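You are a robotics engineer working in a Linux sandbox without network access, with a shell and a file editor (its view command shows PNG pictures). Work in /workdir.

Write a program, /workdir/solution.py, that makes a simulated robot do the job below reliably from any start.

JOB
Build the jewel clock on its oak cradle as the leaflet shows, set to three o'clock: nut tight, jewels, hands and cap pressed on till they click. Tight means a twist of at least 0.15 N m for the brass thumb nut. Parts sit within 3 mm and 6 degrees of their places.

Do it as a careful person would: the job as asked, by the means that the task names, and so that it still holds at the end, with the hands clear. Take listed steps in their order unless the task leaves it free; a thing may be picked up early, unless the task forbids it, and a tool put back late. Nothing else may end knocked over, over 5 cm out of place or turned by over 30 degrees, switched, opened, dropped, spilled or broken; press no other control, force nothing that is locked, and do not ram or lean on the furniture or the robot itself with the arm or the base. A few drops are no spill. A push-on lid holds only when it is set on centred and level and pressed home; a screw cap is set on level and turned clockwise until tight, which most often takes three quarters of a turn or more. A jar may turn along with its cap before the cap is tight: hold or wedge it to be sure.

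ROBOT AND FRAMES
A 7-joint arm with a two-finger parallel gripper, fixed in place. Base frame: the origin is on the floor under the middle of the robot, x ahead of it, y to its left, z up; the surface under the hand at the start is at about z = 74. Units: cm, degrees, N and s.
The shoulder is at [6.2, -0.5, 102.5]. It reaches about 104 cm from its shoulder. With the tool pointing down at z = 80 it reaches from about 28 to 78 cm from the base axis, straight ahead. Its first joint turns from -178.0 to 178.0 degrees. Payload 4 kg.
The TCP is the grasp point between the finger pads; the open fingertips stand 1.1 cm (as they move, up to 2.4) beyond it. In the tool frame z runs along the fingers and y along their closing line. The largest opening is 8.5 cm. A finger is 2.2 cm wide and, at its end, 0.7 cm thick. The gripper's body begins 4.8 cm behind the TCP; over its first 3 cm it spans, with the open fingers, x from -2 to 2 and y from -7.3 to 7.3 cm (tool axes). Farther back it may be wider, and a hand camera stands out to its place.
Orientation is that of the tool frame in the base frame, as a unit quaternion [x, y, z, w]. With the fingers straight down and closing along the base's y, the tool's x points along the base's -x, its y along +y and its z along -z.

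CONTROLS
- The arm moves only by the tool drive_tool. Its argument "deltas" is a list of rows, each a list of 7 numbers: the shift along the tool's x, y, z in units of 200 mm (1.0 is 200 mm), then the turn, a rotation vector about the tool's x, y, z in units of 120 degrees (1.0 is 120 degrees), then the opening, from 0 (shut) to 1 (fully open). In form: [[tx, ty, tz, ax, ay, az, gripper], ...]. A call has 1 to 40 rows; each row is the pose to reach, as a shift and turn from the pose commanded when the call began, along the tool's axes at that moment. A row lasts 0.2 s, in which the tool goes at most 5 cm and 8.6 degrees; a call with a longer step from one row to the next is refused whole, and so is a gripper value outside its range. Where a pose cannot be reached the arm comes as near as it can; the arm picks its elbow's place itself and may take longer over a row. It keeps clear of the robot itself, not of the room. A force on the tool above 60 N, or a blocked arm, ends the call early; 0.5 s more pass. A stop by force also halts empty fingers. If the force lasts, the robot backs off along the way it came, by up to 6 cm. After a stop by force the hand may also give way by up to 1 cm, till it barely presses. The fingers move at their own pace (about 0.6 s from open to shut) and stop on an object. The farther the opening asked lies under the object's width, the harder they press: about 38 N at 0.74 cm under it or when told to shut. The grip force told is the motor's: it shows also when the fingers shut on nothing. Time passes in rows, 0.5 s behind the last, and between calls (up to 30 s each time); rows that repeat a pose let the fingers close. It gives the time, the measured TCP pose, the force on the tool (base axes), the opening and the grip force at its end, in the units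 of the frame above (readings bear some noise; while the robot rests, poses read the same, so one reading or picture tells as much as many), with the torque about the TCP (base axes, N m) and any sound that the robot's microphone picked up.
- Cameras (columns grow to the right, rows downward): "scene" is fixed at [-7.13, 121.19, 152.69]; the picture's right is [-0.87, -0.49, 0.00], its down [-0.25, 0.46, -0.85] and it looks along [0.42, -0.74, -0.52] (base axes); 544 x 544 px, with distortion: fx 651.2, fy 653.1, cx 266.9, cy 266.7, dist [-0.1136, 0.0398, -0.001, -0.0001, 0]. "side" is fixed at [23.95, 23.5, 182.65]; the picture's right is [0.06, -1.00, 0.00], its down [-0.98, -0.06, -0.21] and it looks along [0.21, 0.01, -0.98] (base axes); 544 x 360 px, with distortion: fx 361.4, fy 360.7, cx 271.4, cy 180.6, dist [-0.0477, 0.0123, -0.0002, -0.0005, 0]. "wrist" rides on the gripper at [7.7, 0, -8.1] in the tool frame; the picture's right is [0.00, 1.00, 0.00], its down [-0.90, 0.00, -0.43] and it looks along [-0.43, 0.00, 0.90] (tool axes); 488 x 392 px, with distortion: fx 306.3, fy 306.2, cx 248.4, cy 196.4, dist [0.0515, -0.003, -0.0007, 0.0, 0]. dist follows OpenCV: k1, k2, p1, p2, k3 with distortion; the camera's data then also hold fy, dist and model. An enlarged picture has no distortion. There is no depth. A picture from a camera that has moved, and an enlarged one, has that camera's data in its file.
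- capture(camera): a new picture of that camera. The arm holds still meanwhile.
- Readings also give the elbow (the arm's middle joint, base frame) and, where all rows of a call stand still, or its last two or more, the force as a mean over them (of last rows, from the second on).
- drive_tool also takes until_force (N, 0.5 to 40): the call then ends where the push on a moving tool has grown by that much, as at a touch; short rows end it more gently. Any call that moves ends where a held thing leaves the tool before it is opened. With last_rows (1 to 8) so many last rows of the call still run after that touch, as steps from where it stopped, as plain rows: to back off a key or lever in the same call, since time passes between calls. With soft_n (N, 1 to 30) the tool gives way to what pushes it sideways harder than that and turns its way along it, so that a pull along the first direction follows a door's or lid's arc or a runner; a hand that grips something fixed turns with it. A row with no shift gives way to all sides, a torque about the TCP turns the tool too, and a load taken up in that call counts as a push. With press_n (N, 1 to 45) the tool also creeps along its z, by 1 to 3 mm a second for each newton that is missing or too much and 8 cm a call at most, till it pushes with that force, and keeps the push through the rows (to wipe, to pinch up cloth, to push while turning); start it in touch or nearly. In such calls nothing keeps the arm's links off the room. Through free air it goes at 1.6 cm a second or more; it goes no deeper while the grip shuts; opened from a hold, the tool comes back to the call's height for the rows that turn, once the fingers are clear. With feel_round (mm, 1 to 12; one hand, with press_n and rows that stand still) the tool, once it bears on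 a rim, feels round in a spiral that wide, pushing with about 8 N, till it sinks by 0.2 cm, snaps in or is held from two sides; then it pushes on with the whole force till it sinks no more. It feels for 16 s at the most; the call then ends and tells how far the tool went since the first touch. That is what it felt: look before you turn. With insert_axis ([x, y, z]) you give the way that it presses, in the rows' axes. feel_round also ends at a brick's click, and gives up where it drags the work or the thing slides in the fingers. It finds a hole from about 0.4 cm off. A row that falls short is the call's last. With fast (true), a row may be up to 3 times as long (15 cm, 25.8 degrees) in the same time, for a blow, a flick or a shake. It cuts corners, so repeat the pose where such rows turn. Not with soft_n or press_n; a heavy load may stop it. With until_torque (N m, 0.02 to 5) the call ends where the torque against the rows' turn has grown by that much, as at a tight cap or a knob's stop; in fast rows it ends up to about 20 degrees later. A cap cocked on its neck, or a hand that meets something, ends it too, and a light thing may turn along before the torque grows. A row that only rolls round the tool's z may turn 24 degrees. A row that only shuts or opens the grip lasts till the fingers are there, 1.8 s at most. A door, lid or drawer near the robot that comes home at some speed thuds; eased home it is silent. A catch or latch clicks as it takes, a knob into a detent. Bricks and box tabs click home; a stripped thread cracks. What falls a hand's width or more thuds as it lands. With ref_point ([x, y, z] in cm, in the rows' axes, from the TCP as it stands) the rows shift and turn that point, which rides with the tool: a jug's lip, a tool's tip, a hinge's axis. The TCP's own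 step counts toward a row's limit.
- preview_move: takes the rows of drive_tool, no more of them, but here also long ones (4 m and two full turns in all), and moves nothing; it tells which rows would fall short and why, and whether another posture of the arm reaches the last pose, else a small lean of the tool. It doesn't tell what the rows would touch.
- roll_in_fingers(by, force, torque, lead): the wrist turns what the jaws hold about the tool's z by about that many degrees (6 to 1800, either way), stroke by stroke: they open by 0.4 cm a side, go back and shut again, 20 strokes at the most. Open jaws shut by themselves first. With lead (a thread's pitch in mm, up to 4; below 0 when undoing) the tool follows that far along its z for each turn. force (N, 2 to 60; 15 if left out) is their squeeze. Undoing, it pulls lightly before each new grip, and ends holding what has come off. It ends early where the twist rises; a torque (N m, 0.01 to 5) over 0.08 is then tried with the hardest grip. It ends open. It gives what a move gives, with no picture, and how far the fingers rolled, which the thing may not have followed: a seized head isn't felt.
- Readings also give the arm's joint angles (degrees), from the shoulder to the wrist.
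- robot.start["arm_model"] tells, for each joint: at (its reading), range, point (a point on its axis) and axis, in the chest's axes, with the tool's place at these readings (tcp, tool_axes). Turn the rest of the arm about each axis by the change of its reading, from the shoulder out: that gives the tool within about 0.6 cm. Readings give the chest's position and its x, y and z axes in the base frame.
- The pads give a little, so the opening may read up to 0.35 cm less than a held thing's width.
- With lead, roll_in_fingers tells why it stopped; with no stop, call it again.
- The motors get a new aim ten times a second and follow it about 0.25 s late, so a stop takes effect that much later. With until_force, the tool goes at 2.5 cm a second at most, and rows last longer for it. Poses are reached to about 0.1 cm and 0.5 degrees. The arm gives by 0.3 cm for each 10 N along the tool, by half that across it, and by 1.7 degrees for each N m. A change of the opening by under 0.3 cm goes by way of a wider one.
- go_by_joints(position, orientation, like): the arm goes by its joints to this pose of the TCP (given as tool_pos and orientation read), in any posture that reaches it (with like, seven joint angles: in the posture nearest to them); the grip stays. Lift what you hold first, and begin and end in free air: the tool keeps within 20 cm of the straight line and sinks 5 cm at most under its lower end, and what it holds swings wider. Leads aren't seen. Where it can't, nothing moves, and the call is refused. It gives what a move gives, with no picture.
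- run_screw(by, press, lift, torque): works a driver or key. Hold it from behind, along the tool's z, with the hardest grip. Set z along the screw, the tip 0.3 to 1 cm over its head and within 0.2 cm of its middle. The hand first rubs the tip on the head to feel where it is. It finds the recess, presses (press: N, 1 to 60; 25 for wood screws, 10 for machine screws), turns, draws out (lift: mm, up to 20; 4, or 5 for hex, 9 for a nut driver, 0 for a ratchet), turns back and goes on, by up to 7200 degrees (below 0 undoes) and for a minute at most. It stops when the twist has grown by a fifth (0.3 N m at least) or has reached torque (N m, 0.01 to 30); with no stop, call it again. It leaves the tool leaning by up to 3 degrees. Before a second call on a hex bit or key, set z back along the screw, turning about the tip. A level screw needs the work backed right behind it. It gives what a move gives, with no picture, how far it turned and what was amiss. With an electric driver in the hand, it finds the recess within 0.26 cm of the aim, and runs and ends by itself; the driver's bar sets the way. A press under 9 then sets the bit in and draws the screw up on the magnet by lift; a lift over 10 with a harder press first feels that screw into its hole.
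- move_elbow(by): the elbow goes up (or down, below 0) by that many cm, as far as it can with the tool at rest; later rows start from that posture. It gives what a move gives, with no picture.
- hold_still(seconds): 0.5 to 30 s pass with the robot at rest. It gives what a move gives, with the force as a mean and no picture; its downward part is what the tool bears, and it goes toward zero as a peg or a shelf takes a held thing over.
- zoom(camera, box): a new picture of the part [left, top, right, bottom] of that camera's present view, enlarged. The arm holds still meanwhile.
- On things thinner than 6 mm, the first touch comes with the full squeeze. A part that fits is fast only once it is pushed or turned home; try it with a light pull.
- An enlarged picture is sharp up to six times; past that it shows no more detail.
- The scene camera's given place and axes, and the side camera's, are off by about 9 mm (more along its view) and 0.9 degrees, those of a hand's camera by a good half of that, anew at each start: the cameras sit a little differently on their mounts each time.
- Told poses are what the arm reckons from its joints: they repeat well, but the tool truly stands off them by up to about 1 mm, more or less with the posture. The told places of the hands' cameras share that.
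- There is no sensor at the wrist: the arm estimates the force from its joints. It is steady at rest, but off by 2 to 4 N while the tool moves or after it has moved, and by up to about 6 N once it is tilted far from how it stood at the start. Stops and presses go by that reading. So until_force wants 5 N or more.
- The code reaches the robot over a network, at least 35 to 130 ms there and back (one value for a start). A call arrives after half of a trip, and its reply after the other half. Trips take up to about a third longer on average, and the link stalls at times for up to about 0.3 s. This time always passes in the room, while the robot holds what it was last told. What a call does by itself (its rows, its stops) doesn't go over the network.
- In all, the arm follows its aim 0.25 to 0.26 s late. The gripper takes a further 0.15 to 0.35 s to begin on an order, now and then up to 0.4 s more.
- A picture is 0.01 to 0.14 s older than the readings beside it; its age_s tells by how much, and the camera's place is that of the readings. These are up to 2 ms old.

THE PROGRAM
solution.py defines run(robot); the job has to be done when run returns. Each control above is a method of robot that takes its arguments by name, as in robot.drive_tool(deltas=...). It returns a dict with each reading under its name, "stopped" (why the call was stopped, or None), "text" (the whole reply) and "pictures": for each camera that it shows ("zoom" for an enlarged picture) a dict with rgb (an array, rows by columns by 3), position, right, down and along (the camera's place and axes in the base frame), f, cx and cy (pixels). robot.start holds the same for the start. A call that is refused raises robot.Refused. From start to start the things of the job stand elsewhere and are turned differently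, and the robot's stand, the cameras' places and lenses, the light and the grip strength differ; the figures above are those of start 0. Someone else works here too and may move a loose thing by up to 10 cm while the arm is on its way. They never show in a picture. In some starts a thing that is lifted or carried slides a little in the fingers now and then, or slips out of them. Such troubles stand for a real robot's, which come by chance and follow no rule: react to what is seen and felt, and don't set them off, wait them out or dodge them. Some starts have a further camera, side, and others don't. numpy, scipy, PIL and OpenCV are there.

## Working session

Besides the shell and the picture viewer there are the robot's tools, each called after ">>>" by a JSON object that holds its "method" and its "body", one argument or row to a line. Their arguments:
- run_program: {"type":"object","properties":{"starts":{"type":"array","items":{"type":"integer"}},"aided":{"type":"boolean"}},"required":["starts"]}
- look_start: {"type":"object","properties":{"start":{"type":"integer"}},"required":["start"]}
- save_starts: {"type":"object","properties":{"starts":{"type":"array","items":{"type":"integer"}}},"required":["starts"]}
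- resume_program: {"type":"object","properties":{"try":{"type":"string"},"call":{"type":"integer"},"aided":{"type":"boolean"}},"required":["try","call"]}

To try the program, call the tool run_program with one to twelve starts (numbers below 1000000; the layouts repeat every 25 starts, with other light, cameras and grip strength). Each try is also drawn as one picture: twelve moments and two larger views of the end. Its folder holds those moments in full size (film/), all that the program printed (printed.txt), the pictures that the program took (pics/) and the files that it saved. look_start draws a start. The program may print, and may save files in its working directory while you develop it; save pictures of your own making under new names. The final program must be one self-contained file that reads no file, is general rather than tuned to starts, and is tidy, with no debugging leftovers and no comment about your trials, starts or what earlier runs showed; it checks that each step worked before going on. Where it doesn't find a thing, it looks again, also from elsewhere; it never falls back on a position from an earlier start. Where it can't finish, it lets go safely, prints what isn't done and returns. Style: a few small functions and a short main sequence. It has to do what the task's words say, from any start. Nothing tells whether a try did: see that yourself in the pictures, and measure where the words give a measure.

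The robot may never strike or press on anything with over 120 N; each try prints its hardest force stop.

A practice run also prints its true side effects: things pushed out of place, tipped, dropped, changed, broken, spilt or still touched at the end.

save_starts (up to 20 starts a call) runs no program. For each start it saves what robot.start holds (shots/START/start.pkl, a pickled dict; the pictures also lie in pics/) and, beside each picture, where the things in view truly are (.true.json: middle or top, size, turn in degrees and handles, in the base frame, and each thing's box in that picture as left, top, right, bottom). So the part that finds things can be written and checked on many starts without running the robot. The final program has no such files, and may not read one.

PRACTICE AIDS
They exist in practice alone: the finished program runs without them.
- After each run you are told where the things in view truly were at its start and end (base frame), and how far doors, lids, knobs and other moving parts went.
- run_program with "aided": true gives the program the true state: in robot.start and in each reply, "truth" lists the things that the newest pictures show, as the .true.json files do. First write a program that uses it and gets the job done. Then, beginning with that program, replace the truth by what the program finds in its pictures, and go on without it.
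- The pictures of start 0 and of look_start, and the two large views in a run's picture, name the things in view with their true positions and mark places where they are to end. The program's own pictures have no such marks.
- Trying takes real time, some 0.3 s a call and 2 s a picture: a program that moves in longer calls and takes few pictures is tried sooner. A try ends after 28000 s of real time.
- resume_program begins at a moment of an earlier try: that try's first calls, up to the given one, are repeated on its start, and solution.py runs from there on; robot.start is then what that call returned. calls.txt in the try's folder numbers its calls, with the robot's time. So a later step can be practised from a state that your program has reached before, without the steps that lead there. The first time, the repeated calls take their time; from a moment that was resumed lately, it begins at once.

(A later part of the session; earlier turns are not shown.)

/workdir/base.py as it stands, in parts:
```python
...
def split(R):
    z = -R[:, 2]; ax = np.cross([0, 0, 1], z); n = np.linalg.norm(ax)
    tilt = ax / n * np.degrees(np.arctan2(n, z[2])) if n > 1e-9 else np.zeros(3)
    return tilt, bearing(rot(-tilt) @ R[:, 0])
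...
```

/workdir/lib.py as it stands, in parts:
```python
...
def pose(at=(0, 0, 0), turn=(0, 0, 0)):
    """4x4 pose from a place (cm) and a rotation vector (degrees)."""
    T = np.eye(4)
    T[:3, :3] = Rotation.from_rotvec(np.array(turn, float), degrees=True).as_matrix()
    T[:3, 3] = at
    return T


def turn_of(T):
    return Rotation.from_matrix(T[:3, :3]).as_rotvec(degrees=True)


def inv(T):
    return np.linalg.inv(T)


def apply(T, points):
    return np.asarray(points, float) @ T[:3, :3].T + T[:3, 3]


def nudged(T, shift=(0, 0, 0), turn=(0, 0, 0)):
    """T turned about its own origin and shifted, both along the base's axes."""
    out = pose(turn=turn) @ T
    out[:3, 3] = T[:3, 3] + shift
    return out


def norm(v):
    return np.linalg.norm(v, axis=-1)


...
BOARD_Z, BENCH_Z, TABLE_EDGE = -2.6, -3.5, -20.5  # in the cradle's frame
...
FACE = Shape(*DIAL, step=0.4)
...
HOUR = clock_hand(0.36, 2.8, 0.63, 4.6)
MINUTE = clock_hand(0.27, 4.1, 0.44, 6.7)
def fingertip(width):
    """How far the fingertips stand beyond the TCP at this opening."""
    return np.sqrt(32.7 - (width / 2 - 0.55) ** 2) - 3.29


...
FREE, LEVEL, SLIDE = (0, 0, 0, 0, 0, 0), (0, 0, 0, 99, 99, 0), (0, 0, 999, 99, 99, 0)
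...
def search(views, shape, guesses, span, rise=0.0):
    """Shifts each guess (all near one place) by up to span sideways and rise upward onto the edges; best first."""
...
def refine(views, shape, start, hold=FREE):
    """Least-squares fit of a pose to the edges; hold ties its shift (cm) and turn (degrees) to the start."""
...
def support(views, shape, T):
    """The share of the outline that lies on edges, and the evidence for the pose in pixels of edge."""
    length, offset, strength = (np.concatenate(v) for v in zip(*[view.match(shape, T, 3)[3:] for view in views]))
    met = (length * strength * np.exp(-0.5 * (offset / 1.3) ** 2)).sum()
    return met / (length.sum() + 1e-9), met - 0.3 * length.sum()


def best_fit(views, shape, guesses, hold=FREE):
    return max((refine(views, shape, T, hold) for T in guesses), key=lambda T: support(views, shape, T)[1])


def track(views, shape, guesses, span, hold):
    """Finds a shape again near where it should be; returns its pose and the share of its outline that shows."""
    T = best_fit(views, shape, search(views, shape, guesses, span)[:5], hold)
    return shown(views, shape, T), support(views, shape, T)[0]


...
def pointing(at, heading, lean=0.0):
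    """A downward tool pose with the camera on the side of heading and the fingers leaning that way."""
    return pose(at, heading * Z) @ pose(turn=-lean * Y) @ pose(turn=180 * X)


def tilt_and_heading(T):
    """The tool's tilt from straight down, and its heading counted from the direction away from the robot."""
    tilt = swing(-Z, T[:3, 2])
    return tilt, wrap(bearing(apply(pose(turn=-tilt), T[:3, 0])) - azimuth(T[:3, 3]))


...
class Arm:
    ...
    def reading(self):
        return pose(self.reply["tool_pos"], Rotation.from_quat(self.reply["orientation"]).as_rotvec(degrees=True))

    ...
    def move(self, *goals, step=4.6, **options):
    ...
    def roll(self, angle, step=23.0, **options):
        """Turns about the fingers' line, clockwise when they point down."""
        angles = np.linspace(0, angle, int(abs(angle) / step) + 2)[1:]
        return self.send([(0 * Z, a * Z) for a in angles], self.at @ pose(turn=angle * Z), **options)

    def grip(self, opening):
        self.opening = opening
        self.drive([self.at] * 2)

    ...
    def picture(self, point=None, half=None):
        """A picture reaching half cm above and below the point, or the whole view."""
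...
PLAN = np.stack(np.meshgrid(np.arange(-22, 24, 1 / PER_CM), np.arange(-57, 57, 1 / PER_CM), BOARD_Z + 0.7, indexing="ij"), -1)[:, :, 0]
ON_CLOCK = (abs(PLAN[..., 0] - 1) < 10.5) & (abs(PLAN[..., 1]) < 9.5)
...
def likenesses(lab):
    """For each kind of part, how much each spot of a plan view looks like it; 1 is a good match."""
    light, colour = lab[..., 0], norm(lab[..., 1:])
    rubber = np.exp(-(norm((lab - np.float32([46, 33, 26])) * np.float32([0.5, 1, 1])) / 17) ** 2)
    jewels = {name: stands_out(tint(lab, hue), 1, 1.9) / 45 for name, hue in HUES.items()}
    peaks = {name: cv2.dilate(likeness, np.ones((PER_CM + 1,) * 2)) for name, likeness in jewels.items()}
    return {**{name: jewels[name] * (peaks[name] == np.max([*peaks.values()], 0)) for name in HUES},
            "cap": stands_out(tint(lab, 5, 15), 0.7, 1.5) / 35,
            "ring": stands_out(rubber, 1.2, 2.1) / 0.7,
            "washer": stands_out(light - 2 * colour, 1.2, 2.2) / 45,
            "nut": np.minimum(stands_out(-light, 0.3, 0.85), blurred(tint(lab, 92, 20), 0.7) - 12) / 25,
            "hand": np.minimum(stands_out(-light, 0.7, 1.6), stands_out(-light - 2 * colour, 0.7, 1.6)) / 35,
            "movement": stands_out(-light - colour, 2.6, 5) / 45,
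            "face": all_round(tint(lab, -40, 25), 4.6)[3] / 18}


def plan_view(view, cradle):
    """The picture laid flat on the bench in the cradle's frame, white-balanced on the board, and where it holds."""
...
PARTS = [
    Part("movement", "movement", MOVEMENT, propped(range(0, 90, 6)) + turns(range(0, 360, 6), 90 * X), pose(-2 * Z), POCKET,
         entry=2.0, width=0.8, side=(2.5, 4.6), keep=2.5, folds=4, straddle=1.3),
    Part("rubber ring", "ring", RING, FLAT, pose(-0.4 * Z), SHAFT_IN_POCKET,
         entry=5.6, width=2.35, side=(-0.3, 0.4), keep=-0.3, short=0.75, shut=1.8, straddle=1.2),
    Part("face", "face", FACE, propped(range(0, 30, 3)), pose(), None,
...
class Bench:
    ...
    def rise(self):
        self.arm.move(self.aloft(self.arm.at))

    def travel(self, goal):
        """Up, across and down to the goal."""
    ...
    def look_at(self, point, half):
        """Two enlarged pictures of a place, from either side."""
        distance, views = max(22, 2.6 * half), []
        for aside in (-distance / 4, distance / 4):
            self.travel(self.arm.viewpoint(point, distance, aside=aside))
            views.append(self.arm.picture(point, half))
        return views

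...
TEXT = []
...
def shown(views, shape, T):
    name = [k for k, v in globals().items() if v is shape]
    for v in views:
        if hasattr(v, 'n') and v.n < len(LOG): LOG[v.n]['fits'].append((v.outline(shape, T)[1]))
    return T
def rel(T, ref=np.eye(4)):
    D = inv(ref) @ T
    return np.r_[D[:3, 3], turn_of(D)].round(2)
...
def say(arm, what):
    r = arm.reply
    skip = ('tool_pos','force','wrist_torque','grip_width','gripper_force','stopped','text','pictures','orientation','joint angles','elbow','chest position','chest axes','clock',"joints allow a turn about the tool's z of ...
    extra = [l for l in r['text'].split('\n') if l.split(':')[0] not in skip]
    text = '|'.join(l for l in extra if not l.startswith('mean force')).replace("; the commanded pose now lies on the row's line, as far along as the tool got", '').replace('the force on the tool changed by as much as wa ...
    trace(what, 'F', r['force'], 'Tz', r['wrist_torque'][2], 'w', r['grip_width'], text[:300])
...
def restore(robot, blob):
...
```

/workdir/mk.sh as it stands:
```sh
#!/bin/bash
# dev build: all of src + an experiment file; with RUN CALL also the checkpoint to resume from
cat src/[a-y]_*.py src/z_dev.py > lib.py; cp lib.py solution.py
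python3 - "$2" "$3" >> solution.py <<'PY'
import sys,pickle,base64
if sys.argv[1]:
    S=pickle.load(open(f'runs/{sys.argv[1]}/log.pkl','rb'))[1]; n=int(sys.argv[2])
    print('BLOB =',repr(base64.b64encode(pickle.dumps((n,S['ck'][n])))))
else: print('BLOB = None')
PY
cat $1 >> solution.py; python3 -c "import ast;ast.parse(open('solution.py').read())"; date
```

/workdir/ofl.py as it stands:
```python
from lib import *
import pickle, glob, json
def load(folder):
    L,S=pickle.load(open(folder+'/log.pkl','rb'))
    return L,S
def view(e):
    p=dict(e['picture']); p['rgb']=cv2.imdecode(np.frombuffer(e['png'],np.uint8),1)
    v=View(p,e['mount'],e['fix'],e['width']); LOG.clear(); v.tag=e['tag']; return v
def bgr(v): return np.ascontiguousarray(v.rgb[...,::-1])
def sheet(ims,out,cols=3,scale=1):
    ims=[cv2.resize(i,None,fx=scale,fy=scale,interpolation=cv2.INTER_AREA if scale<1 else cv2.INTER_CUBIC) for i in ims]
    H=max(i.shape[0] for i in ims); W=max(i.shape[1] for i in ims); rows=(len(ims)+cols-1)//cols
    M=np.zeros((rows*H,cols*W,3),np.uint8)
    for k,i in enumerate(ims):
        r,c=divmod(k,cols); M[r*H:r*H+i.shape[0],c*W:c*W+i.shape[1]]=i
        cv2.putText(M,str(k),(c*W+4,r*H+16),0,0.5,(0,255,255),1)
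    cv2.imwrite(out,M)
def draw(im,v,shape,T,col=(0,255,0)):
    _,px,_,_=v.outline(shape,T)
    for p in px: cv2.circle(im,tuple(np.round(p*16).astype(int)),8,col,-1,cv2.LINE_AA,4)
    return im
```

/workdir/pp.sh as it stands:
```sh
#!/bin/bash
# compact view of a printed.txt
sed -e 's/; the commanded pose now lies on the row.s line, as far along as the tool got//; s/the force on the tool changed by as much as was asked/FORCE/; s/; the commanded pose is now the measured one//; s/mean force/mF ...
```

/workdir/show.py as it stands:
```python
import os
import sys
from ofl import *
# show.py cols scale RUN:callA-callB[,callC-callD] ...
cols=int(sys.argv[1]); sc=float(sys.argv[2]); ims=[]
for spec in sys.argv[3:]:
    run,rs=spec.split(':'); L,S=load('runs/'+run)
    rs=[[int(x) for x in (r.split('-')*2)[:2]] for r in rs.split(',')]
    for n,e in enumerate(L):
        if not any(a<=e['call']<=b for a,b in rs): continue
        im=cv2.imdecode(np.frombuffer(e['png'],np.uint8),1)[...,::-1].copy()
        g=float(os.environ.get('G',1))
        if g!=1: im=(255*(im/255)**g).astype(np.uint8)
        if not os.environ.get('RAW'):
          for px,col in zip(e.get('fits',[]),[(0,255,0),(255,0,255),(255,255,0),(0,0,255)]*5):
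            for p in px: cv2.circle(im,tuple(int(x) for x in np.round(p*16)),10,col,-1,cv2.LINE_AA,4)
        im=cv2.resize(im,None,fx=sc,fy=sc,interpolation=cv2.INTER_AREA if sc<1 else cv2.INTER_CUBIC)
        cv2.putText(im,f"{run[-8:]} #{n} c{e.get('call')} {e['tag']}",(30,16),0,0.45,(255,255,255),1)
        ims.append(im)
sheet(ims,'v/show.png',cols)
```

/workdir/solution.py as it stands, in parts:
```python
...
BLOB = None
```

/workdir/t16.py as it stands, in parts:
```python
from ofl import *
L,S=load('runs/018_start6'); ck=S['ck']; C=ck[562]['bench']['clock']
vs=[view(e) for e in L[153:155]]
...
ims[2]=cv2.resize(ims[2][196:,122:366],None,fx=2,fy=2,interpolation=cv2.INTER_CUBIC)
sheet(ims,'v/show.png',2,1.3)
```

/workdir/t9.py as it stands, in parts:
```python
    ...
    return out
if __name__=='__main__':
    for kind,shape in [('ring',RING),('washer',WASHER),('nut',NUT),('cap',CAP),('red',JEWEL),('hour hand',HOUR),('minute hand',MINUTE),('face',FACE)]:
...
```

```bash
cd /workdir && cat > sb.py <<'EOF'
# survey benchmark
import sys
from ofl import *
import lib
from multiprocessing import Pool
KIND={'movement':'movement','ring':'ring','face':'face','washer':'washer','nut':'nut'}
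def kind_of(n):
    w=n.split()
    return w[0] if w[-1]=='jewel' else w[-1]
def labs(path):
    F,es,truth=pickle.load(open(path,'rb'))
    return F,[plan_view(view(e),F) for e in es],truth
x,y=PLAN[...,0],PLAN[...,1]
OPEN=(x > TABLE_EDGE) & ((x < 20.5) | (abs(y) > 25)) & ((y < 42) | (x < 0))
def job(path):
    F,vs,truth=labs(path); maps={}
    for lab,seen in vs:
        for k,m in likenesses(lab).items(): maps[k]=np.maximum(maps.get(k,0),m*seen*OPEN)
    out={}
    for k,m in maps.items():
        peak=(m==cv2.dilate(m,np.ones((19,19))))&(m>0.1)&~ON_CLOCK
        P=apply(F,PLAN[peak]); s=m[peak]
        tr=[np.array(t['centre']) for t in truth if kind_of(t['name'])==k]
        ts=[]; false=np.ones(len(s),bool)
        for c in tr:
            near=norm((P-c)[:,:2])<(4 if k in('face','movement') else 1.5); false&=~near
            ts.append(s[near].max(initial=0))
        o=np.argsort(-s[false])
        fs=s[false][o]; fp=P[false][o]
        names=[min(truth,key=lambda t:norm((np.array(t['centre'])-p)[:2])) for p in fp[:3]]
        names=[t['name'].split()[-2 if 'jewel' in t['name'] else -1] if norm((np.array(t['centre'])-p)[:2])<(10 if 'face' in t['name'] else 2.5) else str(apply(inv(F),p)[:2].round().astype(int)) for t,p in zip(names,fp)]
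        out[k]=(ts,fs[:3],names)
    return path,out
if __name__=='__main__':
    with Pool(2) as P: R=P.map(job,sorted(glob.glob('cache/0*.pkl')))
    for k in sys.argv[1].split(','):
        print('==',k)
        for p,o in R:
            ts,fs,names=o[k]
            if len(sys.argv)>2 and ts and min(ts)>0.5 and (len(fs)<1+(k=='purple') or min(ts)>1.3*fs[int(k=='purple')]): continue
            print(p[6:-4].replace('_start','/'),np.round(ts,2),'|',*[f'{f:.2f}:{n}' for f,n in zip(fs,names)])
EOF
time python3 sb.py nut,washer,ring,movement,face,red,orange,yellow,green,blue,purple w
```

```text
== nut
012/26 [0.98] | 0.98:face 0.95:yellow 0.95:face
012/27 [0.42] | 0.96:face 0.89:yellow 0.87:face
012/29 [0.99] | 0.96:yellow 0.89:face 0.86:face
012/31 [0.6] | 0.91:yellow 0.78:face 0.77:face
012/32 [1.14] | 0.91:face 0.89:yellow 0.86:face
012/33 [1.03] | 0.89:face 0.78:face 0.74:face
012/36 [1.16] | 0.95:face 0.90:face 0.89:face
017/0 [0.6] | 0.88:face 0.84:face 0.80:face
017/10 [1.03] | 1.00:face 0.97:face 0.81:face
017/4 [0.99] | 0.98:face 0.98:face 0.88:face
018/1 [0.96] | 0.87:yellow 0.86:face 0.79:face
018/2 [0.43] | 0.84:[ 9 18] 0.84:[-6 24] 0.83:face
018/4 [0.98] | 0.87:yellow 0.87:face 0.84:face
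018/5 [1.23] | 0.95:face 0.85:yellow 0.82:face
018/6 [1.02] | 0.97:face 0.96:face 0.93:face
018/8 [0.92] | 0.96:face 0.94:face 0.94:face
== washer
012/26 [1.1] | 1.08:face 1.01:face 0.99:face
012/27 [0.96] | 1.10:face 1.10:[ 2 17] 1.05:face
012/28 [0.83] | 0.88:face 0.86:face 0.85:face
012/29 [0.97] | 1.05:face 1.02:face 0.98:face
012/30 [0.64] | 0.86:face 0.61:face 0.61:[ 8 22]
012/31 [0.88] | 1.17:face 1.10:face 1.07:face
012/32 [1.06] | 1.09:[ 2 20] 0.98:face 0.98:face
012/33 [1.12] | 1.05:face 0.98:[ 3 19] 0.98:face
012/34 [1.16] | 1.06:face 1.02:face 1.00:face
012/36 [0.89] | 0.89:face 0.89:face 0.85:face
017/0 [0.97] | 1.08:face 1.04:face 1.00:face
017/10 [1.17] | 1.16:face 1.13:face 1.07:face
017/4 [0.95] | 1.04:face 1.03:face 1.00:[-4 31]
017/9 [0.98] | 0.92:face 0.92:face 0.89:face
018/1 [0.83] | 0.98:face 0.90:face 0.86:face
018/2 [0.69] | 0.88:face 0.87:[ 6 17] 0.86:face
018/3 [0.9] | 1.02:face 0.99:face 0.93:face
018/4 [1.02] | 1.10:face 1.08:face 1.07:face
018/5 [1.09] | 0.98:face 0.96:face 0.87:face
018/6 [1.06] | 1.07:face 1.00:face 0.96:face
018/7 [1.04] | 1.05:face 1.00:[ 2 20] 0.98:face
018/8 [1.19] | 1.18:face 1.13:face 1.10:[ 3 19]
== ring
012/26 [0.98] | 0.91:face 0.65:face 0.38:red
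012/27 [0.98] | 0.89:face 0.57:face 0.45:red
012/28 [1.04] | 0.87:[-3 29] 0.65:face 0.45:red
012/29 [1.] | 0.80:face 0.58:face 0.54:red
012/30 [0.98] | 0.79:face 0.64:face 0.45:red
012/31 [0.93] | 0.77:face 0.55:red 0.41:red
012/32 [1.02] | 0.87:face 0.63:face 0.42:red
012/34 [1.03] | 0.89:[-3 29] 0.69:red 0.64:face
012/36 [1.01] | 0.90:face 0.76:face 0.60:red
017/4 [0.99] | 0.94:face 0.73:face 0.47:red
017/9 [1.05] | 0.90:[-3 29] 0.79:red 0.72:red
018/1 [1.02] | 0.89:face 0.69:face 0.41:red
018/2 [1.01] | 0.91:face 0.64:face 0.61:red
018/3 [1.] | 0.84:[-3 29] 0.62:face 0.45:red
018/4 [0.97] | 0.95:face 0.71:face 0.46:red
018/5 [1.01] | 0.78:face 0.66:face 0.46:red
018/6 [0.95] | 0.81:face 0.57:face 0.52:red
018/7 [1.03] | 0.85:face 0.68:face 0.46:red
== movement
012/26 [0.87] | 0.70:[-20  -9] 0.59:[-20 -21] 0.51:[-20 -27]
012/32 [0.51] | 0.60:[  4 -32] 0.56:green 0.54:[-20 -15]
018/7 [0.69] | 0.58:[  4 -33] 0.52:green 0.52:green
== face
012/28 [0.46] |
== red
012/26 [1.32 1.31] | 1.23:face 1.19:face 0.64:ring
012/27 [1.38 1.42] | 1.27:face 1.22:face 0.66:ring
012/28 [1.41 0.42] | 1.19:face 1.13:[-3 29] 0.65:ring
012/29 [1.22 1.25] | 1.24:face 1.22:face 0.65:ring
012/30 [1.35 1.39] | 1.15:face 1.07:face 0.66:ring
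012/31 [0.55 0.93] | 1.31:face 1.19:face 0.80:ring
012/32 [1.3  1.32] | 1.27:face 1.26:face 0.65:ring
012/33 [1.31 1.33] | 1.14:face 1.03:face 0.67:ring
012/34 [1.33 1.37] | 1.24:face 1.22:face 0.67:ring
012/36 [1.36 1.46] | 1.19:face 1.17:face 0.58:ring
017/0 [1.32 1.31] | 1.23:face 1.21:face 0.65:ring
017/10 [1.25 1.39] | 1.21:[ 9 20] 1.14:face 0.67:ring
017/4 [1.22 1.15] | 1.21:face 1.20:face 0.63:ring
017/9 [1.26 1.35] | 1.21:face 1.19:face 0.64:ring
018/1 [1.32 1.31] | 1.23:face 1.22:face 0.63:ring
018/2 [1.41 1.46] | 1.22:face 1.19:face 0.66:ring
018/3 [1.42 0.46] | 1.27:face 1.15:[-3 28] 0.70:ring
018/4 [1.23 1.16] | 1.22:face 1.20:face 0.64:ring
018/5 [1.38 1.4 ] | 1.13:face 1.05:face 0.66:ring
018/6 [0.76 1.06] | 1.21:face 1.08:face 0.65:ring
018/7 [1.28 1.28] | 1.24:face 1.22:face 0.64:ring
018/8 [1.31 1.38] | 1.13:face 1.02:face 0.69:ring
== orange
012/26 [1.5  1.37] | 1.37:face 1.34:face
012/27 [1.35 1.27] | 1.36:face 1.35:face 0.19:[20 -7]
012/28 [1.43 1.36] | 1.30:face 1.15:[-2 32]
012/29 [1.24 1.44] | 1.27:face 1.16:face 0.16:[ 7 38]
012/30 [1.35 1.23] | 1.13:face 1.07:face 0.25:face
012/31 [1.19 1.05] | 1.04:face 1.00:face 0.27:[12 -8]
012/32 [1.44 1.23] | 1.30:face 1.18:face
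012/33 [1.36 1.38] | 1.27:face 1.22:face
012/34 [1.33 1.43] | 1.33:face 1.23:[-2 32]
012/36 [1.38 1.41] | 1.28:face 1.26:face
017/0 [1.4  1.42] | 1.32:face 1.24:face 0.18:[15 -2]
017/10 [1.38 1.49] | 1.32:face 1.18:face
017/4 [1.24 1.44] | 1.33:face 1.22:face 0.12:[13 -8]
017/9 [1.31 1.35] | 1.27:[-2 32] 1.25:face 0.19:[13 -8]
018/1 [1.45 1.34] | 1.24:face 1.23:face
018/2 [1.36 0.97] | 1.30:face 1.27:face 0.21:[  6 -21]
018/3 [1.43 1.37] | 1.18:face 0.97:[-2 32] 0.12:nut
018/4 [1.24 1.42] | 1.21:face 1.07:face 0.12:[13 -8]
018/5 [1.42 1.23] | 1.31:face 1.23:face 0.14:nut
018/6 [1.5  1.43] | 1.35:face 1.29:face 0.30:[12 -9]
018/7 [1.46 1.24] | 1.38:face 1.25:face
018/8 [1.45 1.37] | 1.38:face 1.29:face 0.19:[ 14 -10]
== yellow
012/26 [0.97 1.07] | 1.26:face 1.10:face 0.73:nut
012/27 [1.03 1.44] | 1.20:face 1.13:face 0.30:[-5 25]
012/28 [0.81 1.02] | 1.08:face 0.99:face 0.53:face
012/29 [0.99 0.97] | 1.20:face 1.13:face 0.61:nut
012/30 [0.99 1.15] | 1.28:face 1.15:face 0.64:face
012/31 [1.39 0.97] | 1.03:face 0.90:face 0.50:face
012/32 [1.06 1.  ] | 1.14:face 1.00:face 0.54:face
012/33 [0.94 0.93] | 1.15:face 1.10:face 0.71:nut
012/34 [0.93 1.04] | 1.22:face 1.11:face 0.55:face
012/36 [0.81 0.99] | 1.09:face 0.98:face 0.57:face
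017/0 [0.5  0.55] | 1.22:face 1.15:face 0.35:movement
017/10 [0.95 1.02] | 1.27:face 1.07:face 0.77:nut
017/4 [1.02 1.05] | 1.14:face 1.07:face 0.80:nut
017/9 [0.87 0.96] | 1.02:face 0.94:face 0.51:face
018/1 [0.21 1.03] | 1.14:face 0.99:face 0.62:nut
018/2 [0.99 1.21] | 1.15:face 1.08:[ 8 19] 0.54:[-5 25]
018/3 [0.83 1.07] | 1.16:face 1.09:face 0.52:face
018/4 [0.99 0.96] | 1.04:face 0.97:face 0.79:nut
018/5 [1.05 1.15] | 1.13:face 1.00:face 0.67:face
018/6 [1.47 1.06] | 1.24:face 1.13:face 0.77:face
018/7 [1.05 1.  ] | 1.26:face 1.05:face 0.56:face
018/8 [0.97 0.99] | 1.32:face 1.23:face 0.57:nut
== green
012/26 [1.17 1.26] | 1.05:face 0.91:face
012/27 [1.2  1.04] | 1.12:[ 4 18] 0.83:face
012/28 [1.21 1.23] | 1.02:face 1.00:face
012/29 [1.17 1.25] | 1.01:face 1.00:face
012/30 [0.97 1.04] | 1.09:face 1.04:face 0.15:face
012/31 [1.11 1.14] | 0.92:face 0.85:face
012/32 [1.19 1.08] | 1.03:face 0.77:face
012/33 [1.15 1.12] | 1.07:face 1.06:face
012/34 [1.05 1.24] | 1.04:face 0.88:face
012/36 [1.02 1.07] | 1.09:face 0.83:face
017/0 [1.15 0.75] | 1.02:face 1.00:face
017/10 [1.23 1.21] | 1.11:face 1.10:face
017/4 [1.16 1.29] | 1.04:face 1.03:face
017/9 [1.03 1.2 ] | 0.99:face 0.97:face
018/1 [1.15 1.24] | 1.03:face 0.82:face
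018/2 [1.19 1.08] | 1.05:[ 4 18] 0.84:face
018/3 [1.21 1.21] | 1.00:face 0.97:face
018/4 [1.16 1.28] | 1.04:face 0.99:face
018/5 [0.96 1.03] | 1.09:face 0.98:face
018/6 [1.13 1.23] | 1.06:face 1.02:face
018/7 [1.16 1.06] | 1.04:face 0.87:face
018/8 [1.15 1.14] | 1.11:face 1.09:face
== blue
012/26 [1.01 0.88] | 0.97:face 0.64:face
012/27 [0.97 1.05] | 0.92:face 0.62:face
012/28 [0.95 1.  ] | 0.75:face 0.75:face
012/29 [0.97 0.88] | 0.80:face 0.61:face
012/30 [0.96 0.95] | 0.78:face 0.73:face
012/31 [1.02 0.37] | 0.73:face 0.59:face
012/32 [1.03 0.31] | 0.91:[ 1 22] 0.59:face
012/33 [1.  0.6] | 0.84:face 0.82:face
012/34 [1.05 0.41] | 0.89:face 0.65:face
012/36 [0.89 0.95] | 0.87:face 0.58:face
017/0 [0.93 0.33] | 0.85:face 0.82:face
017/10 [0.97 0.93] | 0.98:face 0.93:face
017/4 [0.98 0.9 ] | 0.81:face 0.62:face
017/9 [0.96 0.29] | 0.76:face 0.55:face
018/1 [0.98 0.83] | 0.89:face 0.56:face
018/2 [0.88 0.95] | 0.86:face 0.74:face
018/4 [0.99 0.9 ] | 0.80:face 0.62:face
018/5 [0.94 0.99] | 0.91:face 0.77:face
018/6 [1.1  0.68] | 0.90:face 0.80:face
018/7 [1.03 0.27] | 0.94:face 0.61:face
018/8 [1.04 0.27] | 0.90:face 0.88:face
== purple
012/26 [1.18] | 1.18:[  8 -16] 0.96:face 0.90:face
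012/27 [1.1] | 1.09:[-19 -13] 0.97:face 0.94:face
012/29 [0.99] | 1.06:[ 14 -19] 0.94:face 0.77:face
012/30 [1.] | 1.00:[-12 -27] 0.89:face 0.81:face
012/31 [0.32] | 0.90:[  7 -27] 0.59:face 0.42:face
012/32 [1.02] | 1.13:[ 13 -18] 0.94:face 0.53:face
012/33 [0.7] | 1.00:[ -2 -37] 0.85:face 0.75:face
012/34 [0.28] | 1.07:[-13 -27] 1.05:face 0.63:face
012/36 [1.08] | 1.10:[ 12 -12] 0.90:face 0.90:face
017/0 [1.05] | 1.15:[  1 -14] 0.91:face 0.89:face
017/10 [1.05] | 0.95:[-19 -38] 0.95:face 0.83:face
017/4 [0.99] | 1.10:[ 14 -19] 0.92:face 0.89:face
017/9 [0.25] | 1.00:[-13 -27] 0.91:face 0.88:face
018/1 [1.12] | 1.12:[  8 -16] 0.93:face 0.89:face
018/2 [0.95] | 1.01:[-19 -13] 0.92:face 0.82:face
018/4 [0.99] | 1.09:[ 14 -19] 0.92:face 0.92:face
018/5 [1.03] | 1.03:[-12 -27] 0.92:face 0.84:face
018/6 [0.43] | 1.03:[  7 -27] 0.92:face 0.89:face
018/7 [1.03] | 1.14:[ 13 -18] 0.97:face 0.59:face
018/8 [0.76] | 1.00:[ -2 -37] 0.90:face 0.86:face
real	0m33.034s
user	0m50.807s
sys	0m7.496s
```

```bash
cd /workdir && cat > sb2.py <<'EOF'
from sb import *
want=[('018_start1','yellow'),('017_start0','yellow'),('017_start0','blue'),('018_start7','blue'),('018_start8','blue'),('017_start9','purple'),('018_start6','purple'),('018_start3','red'),('012_start31','red'),('018_start2','nut'),('017_start0','nut'),('012_start31','nut'),('018_start5','nut'),('018_start2','washer')]
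ims=[]
for run,kind in want:
    F,vs,truth=labs(f'cache/{run}.pkl'); Ms=[likenesses(l)[kind] for l,s in vs]
    best=None
    for t in truth:
        if kind_of(t['name'])!=kind: continue
        p=apply(inv(F),t['centre']); i,j=np.unravel_index(norm(PLAN[...,:2]-p[:2]).argmin(),PLAN.shape[:2])
        w=np.s_[max(i-6,0):i+7,j-6:j+7]; sc=[(M*s)[w].max() for M,(l,s) in zip(Ms,vs)]
        if best is None or max(sc)<best[0]: best=(max(sc),i,j,sc,t,p)
    _,i,j,sc,t,p=best; row=[]
    print(run,kind,t['tilt'],p.round(1),np.round(sc,2),[vs[k][0][i,j].round().tolist() for k in range(6) if vs[k][1][i,j]][:3])
    for (lab,s),c in zip(vs,sc):
        if not s[i,j]: continue
        a=np.pad(cv2.cvtColor(lab,cv2.COLOR_Lab2BGR),((20,20),(20,20),(0,0)))[i:i+40,j:j+40]
        a=cv2.resize((a*255).astype(np.uint8),(130,130),interpolation=cv2.INTER_NEAREST); cv2.putText(a,f'{kind} {c:.2f}',(25,125),0,0.45,(255,255,255),1); row.append(a)
    ims+=(row+[np.zeros((130,130,3),np.uint8)]*4)[:4]
sheet(ims,'v/show.png',8)
EOF
python3 sb2.py
```

```text
018_start1 yellow 0 [-13.4   5.5  -1.8] [-0.    0.   -0.    0.21  0.    0.  ] [[95.0, -8.0, 23.0]]
017_start0 yellow 0 [-17.5   7.6  -2.7] [-0.   0.   0.   0.5 -0.  -0. ] [[100.0, -1.0, -0.0]]
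017_start0 blue 0 [-18.7 -21.1  -2.7] [ 0.    0.    0.   -0.    0.33  0.  ] [[98.0, -2.0, -3.0]]
018_start7 blue 0 [-15.1   0.3  -1.8] [ 0.    0.   -0.    0.27  0.   -0.  ] [[100.0, 0.0, 0.0]]
018_start8 blue 0 [-13.6  -2.7  -1.8] [ 0.    0.   -0.    0.27  0.   -0.  ] [[100.0, 0.0, 0.0]]
017_start9 purple 0 [-15.7   2.6  -1.8] [-0.   -0.    0.    0.25  0.    0.  ] [[96.0, -1.0, 4.0]]
018_start6 purple 0 [-18.5 -26.1  -2.7] [ 0.   -0.    0.    0.    0.43  0.  ] [[100.0, 0.0, 0.0]]
018_start3 red 0 [-18.6   5.1  -2.7] [ 0.    0.   -0.    0.46 -0.   -0.  ] [[94.0, 4.0, 5.0]]
012_start31 red 180 [-19.6 -18.5  -2.8] [ 0.   -0.   -0.    0.    0.55 -0.  ] [[71.0, 25.0, 15.0]]
018_start2 nut 0 [-15.3  16.7  -2.2] [-0.    0.    0.33  0.43 -0.   -0.  ] [[55.0, 10.0, 35.0], [52.0, 7.0, 27.0]]
017_start0 nut 0 [-17.4  36.3  -3.1] [-0.  -0.   0.6 -0.  -0.  -0. ] [[48.0, -1.0, 16.0]]
012_start31 nut 0 [-17.6  24.1  -3.2] [-0.   -0.    0.17  0.6  -0.   -0.  ] [[56.0, 6.0, 24.0], [60.0, -4.0, 36.0]]
018_start5 nut 0 [11.1 14.3 -2.2] [ 1.1   1.23  0.76 -0.   -0.   -0.  ] [[50.0, 5.0, 24.0], [48.0, 6.0, 27.0], [32.0, 9.0, 31.0]]
018_start2 washer 0 [-11.6  30.6  -1.4] [ 0.    0.    0.56  0.69 -0.    0.  ] [[51.0, 7.0, 17.0], [87.0, 0.0, 11.0]]
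```

View /workdir/v/show.png

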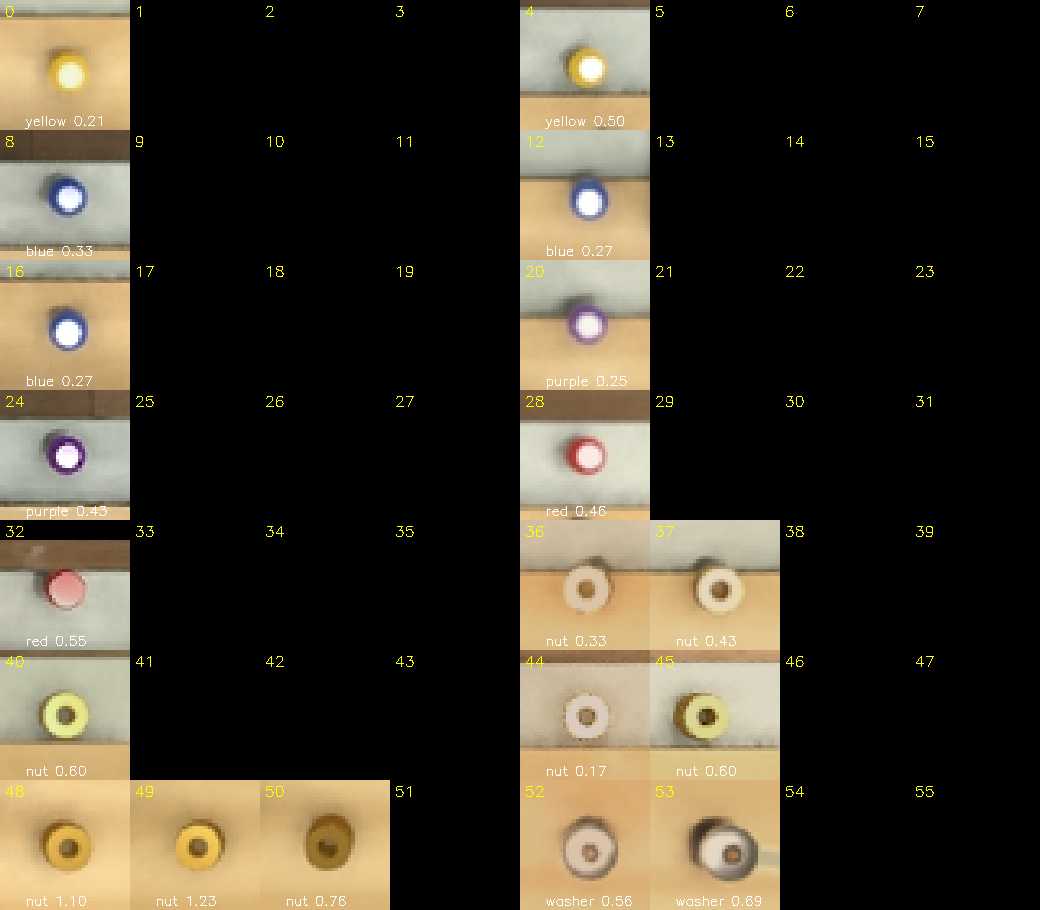

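```bash
cd /workdir && for r in runs/017_start* runs/018_start*; do echo "-- $r"; ./pp.sh ${r#runs/} '^$' 150 | awk '/== next hour hand/{f=1} /== next cap/{f=0} f' | grep -E "hold|grip |in hand|seated|let go|\] in F" | head -16 | sed -E 's/ F \[[^]]*\] Tz [-0-9.e]+//; s/np.float64//g'; done | cut -c1-130 | head -170
```

```text
-- runs/017_start0
[454] hold 0.78 0.16 [(98.45869827094086), 0] -0.0 -10.25
[459] grip 1.57 37.6
[463] in hand 0.61 [0.01 -0.03 0.01 0.2 -1.39 -0.13] 1.57
[465] in w 1.57 heard: snap|stopped in row 16: FORCE
[466] let go w 2.35 
[471] seated hour hand 0.74 [-0.06 0 0.07] [0.36 -0.2 -0.32]
[475] hold none
[475] hold none
[483] hold 0.56 0.52 [(352.51810349440746), 0] 0.0 48.61
[488] grip 1.57 38.1
[492] in hand 0.62 [0.02 -0.03 -0.02 0 -0.93 -0.64] 1.57
[494] in w 1.57 heard: snap|stopped in row 11: FORCE
[495] let go w 2.35 
[500] seated minute hand 0.78 [-0.11 -0.02 0.03] [0.03 -0.03 -0.31]
-- runs/017_start10
[406] hold 0.56 0.62 [(367.0932398874056), 0] -0.0 5.79
[411] grip 1.55 31.3
[415] in hand 0.63 [0.04 -0.03 -0.08 -0.38 4.92 1.27] 1.55
[417] in w 1.55 heard: snap|stopped in row 16: FORCE
[418] let go w 2.38 
[423] seated hour hand 0.68 [-0.07 0.08 0.11] [0.22 -0.13 0.55]
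[427] hold 0.56 0.02 [(362.15059981426697), 0] 0.0 -1.35
[432] grip 1.58 30.7
[436] in hand 0.56 [-0.13 -0.04 0.02 -0.43 -1.5 -0.03] 1.58
[438] in w 1.58 stopped in row 7: FORCE
[440] let go w 2.41 
[445] seated minute hand 0.8 [-0.12 -0.17 0.06] [0.04 -0.15 -0.27]
-- runs/017_start4
[415] hold 0.56 1.17 [(120.14188090643388), 0] 0.0 -153.47
[425] hold 0.56 1.17 [(152.17878687711877), 0] 0.0 -121.37
[430] grip 1.51 29.8
[437] in hand 0.57 [-0.03 0.06 -0.01 -0.21 -1.09 -0.19] 1.51
[439] in w 1.51 heard: snap
[441] let go w 2.31 
[446] seated hour hand 0.78 [-0.09 0 0.01] [0.37 -0.04 -0.52]
[450] hold none
[450] hold none
[458] hold none
[458] hold 2.09 4.39 [(-85.09167843499571), 90] 0.0 -56.68
[470] hold none
[470] hold none
[478] hold 0.86 1.22 [(264.2855187711813), 0] 3.78 -56.21
[490] hold 0.86 1.06 [(265.539836981619), 0] -0.0 -56.18
[496] grip 1.36 29.5
-- runs/017_start9
[578] hold 0.56 0.19 [(119.56265174042173), 0] 0.0 -7.07
[583] grip 1.51 45.4
[587] in hand 0.41 [-0.01 0.09 0.02 -0.05 -8.45 15.5] 1.51
[590] in hand 0.48 [0.08 -0.02 -0.11 6.03 10.85 -27.27] 1.51
[593] in hand 0.49 [-0.05 0.02 0.06 -1.37 0.48 -4.13] 1.51
[595] in w 1.51 heard: snap
[597] let go w 2.29 
[602] seated hour hand 0.47 [-0.03 -0.02 0.05] [0.12 -0.16 -1.02]
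[606] hold 1.24 2.03 [(354.1835757909633), -15] 14.55 119.47
[611] grip 1.64 44.9
[615] in hand 0.55 [-0.13 0.07 -0.04 5.87 -2.93 -0.1] 1.64
[617] in w 1.64 stopped in row 9: FORCE
[619] let go w 2.47 
[624] seated minute hand 0.77 [-0.14 -0.03 0.06] [0.02 0.01 -0.42]
-- runs/018_start1
[991] hold 0.66 1.13 [(325.2449254122606), 0] 12.8 7.26
[996] grip 1.56 30.7
[1000] in hand 0.62 [-0.1 -0.01 -0.02 0.52 -0.75 -0.01] 1.56
[1002] in w 1.56 heard: snap
[1004] let go w 2.36 
[1009] seated hour hand 0.73 [0.02 -0.03 0.1 0.18 0.07 -0.52]
[1027] hold 1.05 0.82 [(353.42374314716824), 10] 10.0 1.96
[1032] grip 1.6 31.2
[1036] in hand 0.64 [0 0 -0.06 -0.24 -1.34 -0.17] 1.6
[1038] in w 1.6 heard: snap|stopped in row 12: FORCE
[1039] let go w 2.36 
[1044] seated minute hand 0.81 [-0.02 0.01 0.09 -0.05 -0.11 -0.17]
-- runs/018_start2
-- runs/018_start3
[493] hold 0.56 0.9 [(33.26759969217866), 0] -0.0 52.91
[498] grip 1.55 28.4
[502] in hand 0.61 [-0.14 -0.06 0.1 -0.78 -1.37 -0.03] 1.55
[504] in w 1.55 heard: snap
[506] let go w 2.35 
[511] seated hour hand 0.73 [0.01 0 0.04 0.22 0.38 0.39]
[515] hold 0.76 0.86 [(66.72003120323903), 0] 4.05 -72.86
[520] grip 1.47 28.8
[524] in hand 0.65 [-0.08 -0.03 0.16 -1.54 -5.86 0.36] 1.47
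[526] in w 1.47 heard: snap
[528] let go w 2.31 
[533] seated minute hand 0.78 [-0.02 -0.01 -0.01 0.02 -0.04 0.26]
-- runs/018_start4
[647] hold 0.56 1.17 [(165.23174399047483), 0] 0.0 -108.46
[652] grip 1.51 29.1
[659] in hand 0.58 [0.04 0.08 0.1 0.25 -0.94 -0.6] 1.51
[661] in w 1.51 heard: snap
[663] let go w 2.31 
[668] seated hour hand 0.76 [0.02 -0.02 -0.03 0.28 0.26 -0.16]
[684] hold none
[684] hold 1.81 5.79 [(263.32792859897546), -35] 55.0 -50.25
[689] grip 1.6 30.0
[711] hold none
[711] hold 2.83 2.92 [(261.95758463285773), -50] 44.39 3.08
[718] grip 1.55 29.0
[738] hold 0.56 1.09 [(-9.29155606585995), 0] -0.0 145.75
[745] grip 1.55 29.3
[749] in hand 0.58 [0.05 0.08 0.06 -0.18 -1.49 -0.24] 1.55
[751] in w 1.55 heard: snap
-- runs/018_start5
[519] hold 0.56 0.54 [(379.1119575910634), 0] 0.0 1.77
[524] grip 1.52 19.2
[528] in hand 0.65 [-0.01 0.04 -0.05 -0.99 4.3 -0.57] 1.52
[530] in w 1.48 heard: snap
[532] let go w 2.32 
[537] seated hour hand 0.75 [0. 0 0.07 0.24 0.33 -1.58]
[541] hold 0.56 1.17 [(27.420209305923585), 0] 0.0 -157.12
[546] grip 1.52 19.0
[551] in hand 0.67 [-0.06 0.06 0.05 -0.3 -1.28 -1.81] 1.52
[553] in w 1.48 heard: snap|stopped in row 12: FORCE
[554] let go w 2.32 
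[559] seated minute hand 0.82 [-0.03 0 0.02 -0.06 -0.05 0.19]
-- runs/018_start6
[545] hold 0.76 1.14 [(27.049977268594688), 0] -0.0 -76.95
[550] grip 1.47 22.9
[554] in hand 0.64 [0.07 -0.01 -0.09 -2.19 5.01 -4.74] 1.47
[556] in w 1.47 heard: snap|stopped in row 16: FORCE
[557] let go w 2.32 
[562] seated hour hand 0.76 [0 0.01 0.03 0.24 0.29 -0.97]
[573] hold 0.56 0.92 [(168.5507682344982), 0] 0.0 -0.86
[578] grip 1.57 22.5
[582] in hand 0.59 [-0.06 -0.02 -0.01 0.16 -1.04 -0.98] 1.57
[584] in w 1.52 heard: snap
[586] let go w 2.32 
[593] seated minute hand 0.38 [0.21 0.3 -0.81 0.05 -0.16 0.85]
[602] seated minute hand 0.39 [0.18 0.3 -0.81 0.06 -0.16 0.83]
[614] seated minute hand 0.4 [0.19 0.3 -0.81 0.06 -0.16 1.06]
[653] hold 0.85 1.63 [(55.67097272781639), 5] -0.73 -150.66
[670] seated minute hand 0.39 [0.22 0.3 -0.8 0.05 -0.18 1.09]
-- runs/018_start7
[526] hold 0.85 0.49 [(84.03420582925642), 5] 5.0 11.64
[532] grip 1.6 39.2
[536] in hand 0.64 [-0.04 -0.03 -0.02 -2.96 1.34 -2.84] 1.6
[538] in w 1.6 heard: snap
[540] let go w 2.36 
[545] seated hour hand 0.74 [0 0.01 0.08 0.26 0.3 -2.21]
[549] hold 0.56 1.0 [(251.77727104866128), 0] -0.0 42.49
[554] grip 1.52 39.0
[558] in hand 0.65 [0.01 -0.01 -0.03 0.4 -1.28 -0.43] 1.52
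[560] in w 1.52 heard: snap
[562] let go w 2.32 
[567] seated minute hand 0.8 [-0.04 0 0.02 -0.06 -0.15 0.18]
-- runs/018_start8
[486] hold 0.86 0.36 [(83.55115278378463), 0] 0.0 -42.84
[492] grip 1.6 34.7
[496] in hand 0.43 [0.02 0.03 0.73 -0.42 -8.21 9.98] 1.6
[499] in hand 0.5 [-0.37 -0.02 -0.3 0.7 9.78 -11.58] 1.6
[502] in hand 0.5 [0.07 0.01 -0.08 -0.09 0.87 -0.03] 1.6
[504] in w 1.6 stopped in row 8: FORCE
[507] let go w 2.36 
[512] seated hour hand 0.49 [0.01 -0.02 0.05 0.21 0 -0.69]
[516] hold 0.56 0.87 [(122.65266803612559), 0] 0.0 -12.01
[521] grip 1.56 34.6
[525] in hand 0.55 [-0.04 0.03 -0.03 -0.06 -1.49 24.5] 1.56
[528] in hand 0.59 [0.01 0.01 -0.03 -0.08 0.1 2.05] 1.56
[530] in w 1.56 heard: snap
[532] let go w 2.36 
[537] seated minute hand 0.49 [0 0.01 0.07 0.02 -0.32 -0.88]
```

```bash
cd /workdir
cat > x6.py <<'EOF'

def main(robot):
    bench = restore(robot, BLOB); arm = bench.arm
    arm.reply = robot.start; arm.at = arm.reading(); arm.opening = 2.4
    bench.todo = PARTS[-2:]; part = PARTS[-2]
    bench.rise()
    def measure():
        views = bench.look_at(apply(bench.seat(part), part.middle), 8.7)
        bench.clock = track(views, FACE, [bench.clock], 0.5, SLIDE)[0]; seat = bench.seat(part)
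        T = shown(views, MINUTE, best_fit(views, MINUTE, search(views, MINUTE, [seat @ pose(turn=a * Z) for a in range(-40, 41, 2)], 0.4, 1.0)[:5], (0, 0, 0, 2, 2, 0)))
        H = refine(views, HOUR, bench.seat(PARTS[-3]), LEVEL)
        print("minute", support(views, MINUTE, T)[0], rel(T, seat), "hour", rel(H, bench.seat(PARTS[-3])), "clock", rel(bench.clock, bench.frame))
        return T
    T = measure()
    yaw = turn_of(inv(bench.seat(part)) @ T)[2]
    seat = bench.seat(part) @ pose(turn=yaw * Z)
    G = min((seat @ pointing((0.25 + fingertip(1.5)) * Z, h) for h in np.arange(22.5, 360, 45)), key=lambda G: abs(tilt_and_heading(G)[1]))
    arm.opening = 2.6
    bench.travel(nudged(G, 2 * Z)); arm.picture(seat[:3, 3], 4)
    arm.move(G, step=0.5, until_force=8); say(arm, "down")
    arm.grip(0); say(arm, "grip")
    for k in range(4):
        arm.roll(yaw / 4, step=1); say(arm, "roll")
    arm.grip(2.5); say(arm, "open")
    bench.rise()
    measure()
    print("\n".join(TEXT))
EOF
./mk.sh x6.py 018_start6 562; sed -n '583,590p' runs/018_start6/calls.txt | cut -c1-150
```

```text
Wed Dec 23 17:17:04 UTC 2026
583 1003.7 s drive_tool
584 1006.5 s drive_tool
585 1007.3 s drive_tool
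586 1008.8 s drive_tool
587 1009.6 s drive_tool
588 1010.4 s drive_tool
589 1011.8 s move_elbow
590 1017.2 s drive_tool
```

>>> {"method": "resume_program", "body": {
  "try": "018_start6",
  "call": 586
}}

```text
start 6: the program ran to its end; ended at 1036 s after 21 calls; force stops 0; side effects: none; picture: runs/019_start6/film.png
truly, at the start (base frame, cm): black clock movement middle [37.6, 21.6, 78.4], turned -83.0 degrees; red rubber ring middle [43.0, 54.0, 76.1], turned -90.0 degrees; cream clock face middle [61.5, 60.2, 75.7], turned -101.0 degrees; silver washer middle [43.0, 60.0, 76.1], turned -90.0 degrees; brass thumb nut middle [36.9, 53.6, 74.4], turned 0.0 degrees; red jewel middle [34.9, 11.0, 74.8], turned -138.0 degrees; orange jewel middle [56.4, 8.3, 75.7], turned -95.0 degrees; yellow jewel middle [61.7, -14.3, 74.8], turned 101.0 degrees; green jewel middle [65.6, -7.6, 75.7], turned 147.0 degrees; blue jewel middle [52.6, 17.3, 75.7], turned -51.0 degrees; purple jewel middle [35.9, 3.4, 74.8], turned -21.0 degrees; red jewel middle [41.7, 32.5, 75.7], turned -81.0 degrees; orange jewel middle [70.1, 21.0, 75.7], turned -147.0 degrees; yellow jewel middle [68.7, 11.7, 75.7], turned 21.0 degrees; green jewel middle [57.3, 42.3, 75.7], turned 138.0 degrees; blue jewel middle [35.9, 32.3, 74.8], turned 150.0 degrees
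truly, at the end (base frame, cm): black clock movement middle [55.4, 29.5, 79.2], turned -91.0 degrees; red rubber ring middle [54.5, 29.5, 77.3], turned -136.0 degrees; cream clock face middle [55.5, 29.5, 78.3], turned -89.0 degrees; silver washer middle [54.6, 29.5, 79.3], turned -129.0 degrees; brass thumb nut middle [54.6, 29.6, 79.9], turned -66.0 degrees; red jewel middle [47.5, 29.4, 78.9], turned 47.0 degrees; orange jewel middle [60.8, 26.0, 78.9], turned -61.0 degrees; yellow jewel middle [58.2, 23.4, 78.9], turned 76.0 degrees; green jewel middle [54.5, 36.6, 78.9], turned -179.0 degrees; blue jewel middle [51.1, 23.3, 78.9], turned -104.0 degrees; purple jewel middle [60.7, 33.1, 78.9], turned -61.0 degrees; red jewel middle [61.7, 29.6, 78.9], turned -118.0 degrees; orange jewel middle [48.4, 33.0, 78.9], turned -150.0 degrees; yellow jewel middle [51.0, 35.6, 78.9], turned 26.0 degrees; green jewel middle [54.7, 22.4, 78.9], turned 121.0 degrees; blue jewel middle [58.1, 35.7, 78.9], turned 136.0 degrees
minute 0.800122675062246 [-0.02 -0.01 -0.    0.   -0.13  6.96] hour [ 0.01 -0.01 -0.02  0.   -0.   -0.91] clock [ 0.13  0.01 -0.01  0.01 -0.01  0.53]
minute 0.7752666688638332 [-0.01 -0.03  0.01 -0.01  0.02 -0.1 ] hour [-0.01  0.01  0.05  0.   -0.   -1.06] clock [ 0.13 -0.02 -0.01  0.01 -0.02  0.58]
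[572] down F [-1.2, -0.3, 1.1] Tz 0.08 w 2.59 
[573] grip F [0.1, -0.6, 0.3] Tz 0.05 w 1.47 
[574] roll F [-0.4, 0.1, 1.0] Tz -0.13 w 1.47 heard: pop
[575] roll F [0.0, 0.9, 1.3] Tz 0.1 w 1.47 
[576] roll F [-0.7, 0.1, 0.9] Tz 0.04 w 1.47 
[577] roll F [2.9, 0.6, 1.6] Tz 0.09 w 1.47 
[578] open F [2.2, -0.2, 1.5] Tz 0.06 w 2.53
```

```bash
cd /workdir && ./pp.sh 018_start8 '^$' 150 | awk '/== next hour hand/{f=1} f' | grep -v review | head -40 | sed -E 's/ F \[[^]]*\] Tz [-0-9.e]+//; s/np.float64//g'; G=0.6 python3 show.py 4 0.62 018_start8:514-537
```

```text
[475] == next hour hand 770.5 J3 26.3
[479] hub 0.76 [0.56 0.23]
[479] recognise hour hand False 0.85 [11.63 -25.63 -2.52 1.02 -2.51 -152.9]
[486] hub 0.66 [0.63 0.28]
[486] recognise hour hand True 0.75 [5.89 -41.21 -3.45 0.12 -0.37 -158.59]
[486] hold 0.86 0.36 [(83.55115278378463), 0] 0.0 -42.84
[488] above 0.82 [0.03 -0.01 0 0. 0 0.35] [-0.01 0.04 0.03 -0.14 -0.18 0.06]
[492] grip 1.6 34.7
[496] in hand 0.43 [0.02 0.03 0.73 -0.42 -8.21 9.98] 1.6
[496] mark 0.73 [-0.02 0.05 0 0. 0 0.07]
[499] in hand 0.5 [-0.37 -0.02 -0.3 0.7 9.78 -11.58] 1.6
[499] mark 0.76 [-0.01 0 0 0. 0 -0.02]
[502] in hand 0.5 [0.07 0.01 -0.08 -0.09 0.87 -0.03] 1.6
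[502] mark 0.72 [0.01 -0.02 0 0. 0 0.09]
[504] in w 1.6 stopped in row 8: FORCE
[504] gap 1.95 [0.03 -0.04]
[505] push 12 w 1.56 the tool went since the first touch: [-0.59, 0.19, -0.57]|stopped in row 3: it sank and bears again, 
[505] gap 1.37 [-0.55 0.17]
[506] push 18 w 1.56 the tool went since the first touch: [0.0, -0.03, -0.13]|heard: snap|stopped in row 3: it sank and be
[506] gap -0.39 [-0.53 0.06]
[507] let go w 2.36 
[512] seated hour hand 0.49 [0.01 -0.02 0.05 0.21 0 -0.69]
[512] runout [-0.04 -0.06 0]
[512] == next minute hand 826.2 J3 12.2
[516] hub 0.82 [0.56 0.28]
[516] recognise minute hand True 0.9 [11.6 -25.61 -2.61 1.5 -3.54 -152.95]
[516] hold 0.56 0.87 [(122.65266803612559), 0] 0.0 -12.01
[518] above 0.89 [0.02 0.05 0 0 0. -0.13] [-0.02 -0.01 0.01 -0.02 0.02 -0.05]
[521] grip 1.56 34.6
[525] in hand 0.55 [-0.04 0.03 -0.03 -0.06 -1.49 24.5] 1.56
[525] mark 0.69 [-0.08 0.05 0 0 0 -0.1]
[528] in hand 0.59 [0.01 0.01 -0.03 -0.08 0.1 2.05] 1.56
[528] mark 0.72 [-0.04 -0.03 0 0 0 0.]
[530] in w 1.56 heard: snap
[530] gap 0.01 [0.05 0.03]
[532] let go w 2.36 
[537] seated minute hand 0.49 [0 0.01 0.07 0.02 -0.32 -0.88]
[537] runout [-0.05 -0.05 0]
[537] == next cap 864.1 J3 13.3
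[541] recognise cap True 0.84 [14.32 -9.34 -2.5 0.05 0.24 1.]
```

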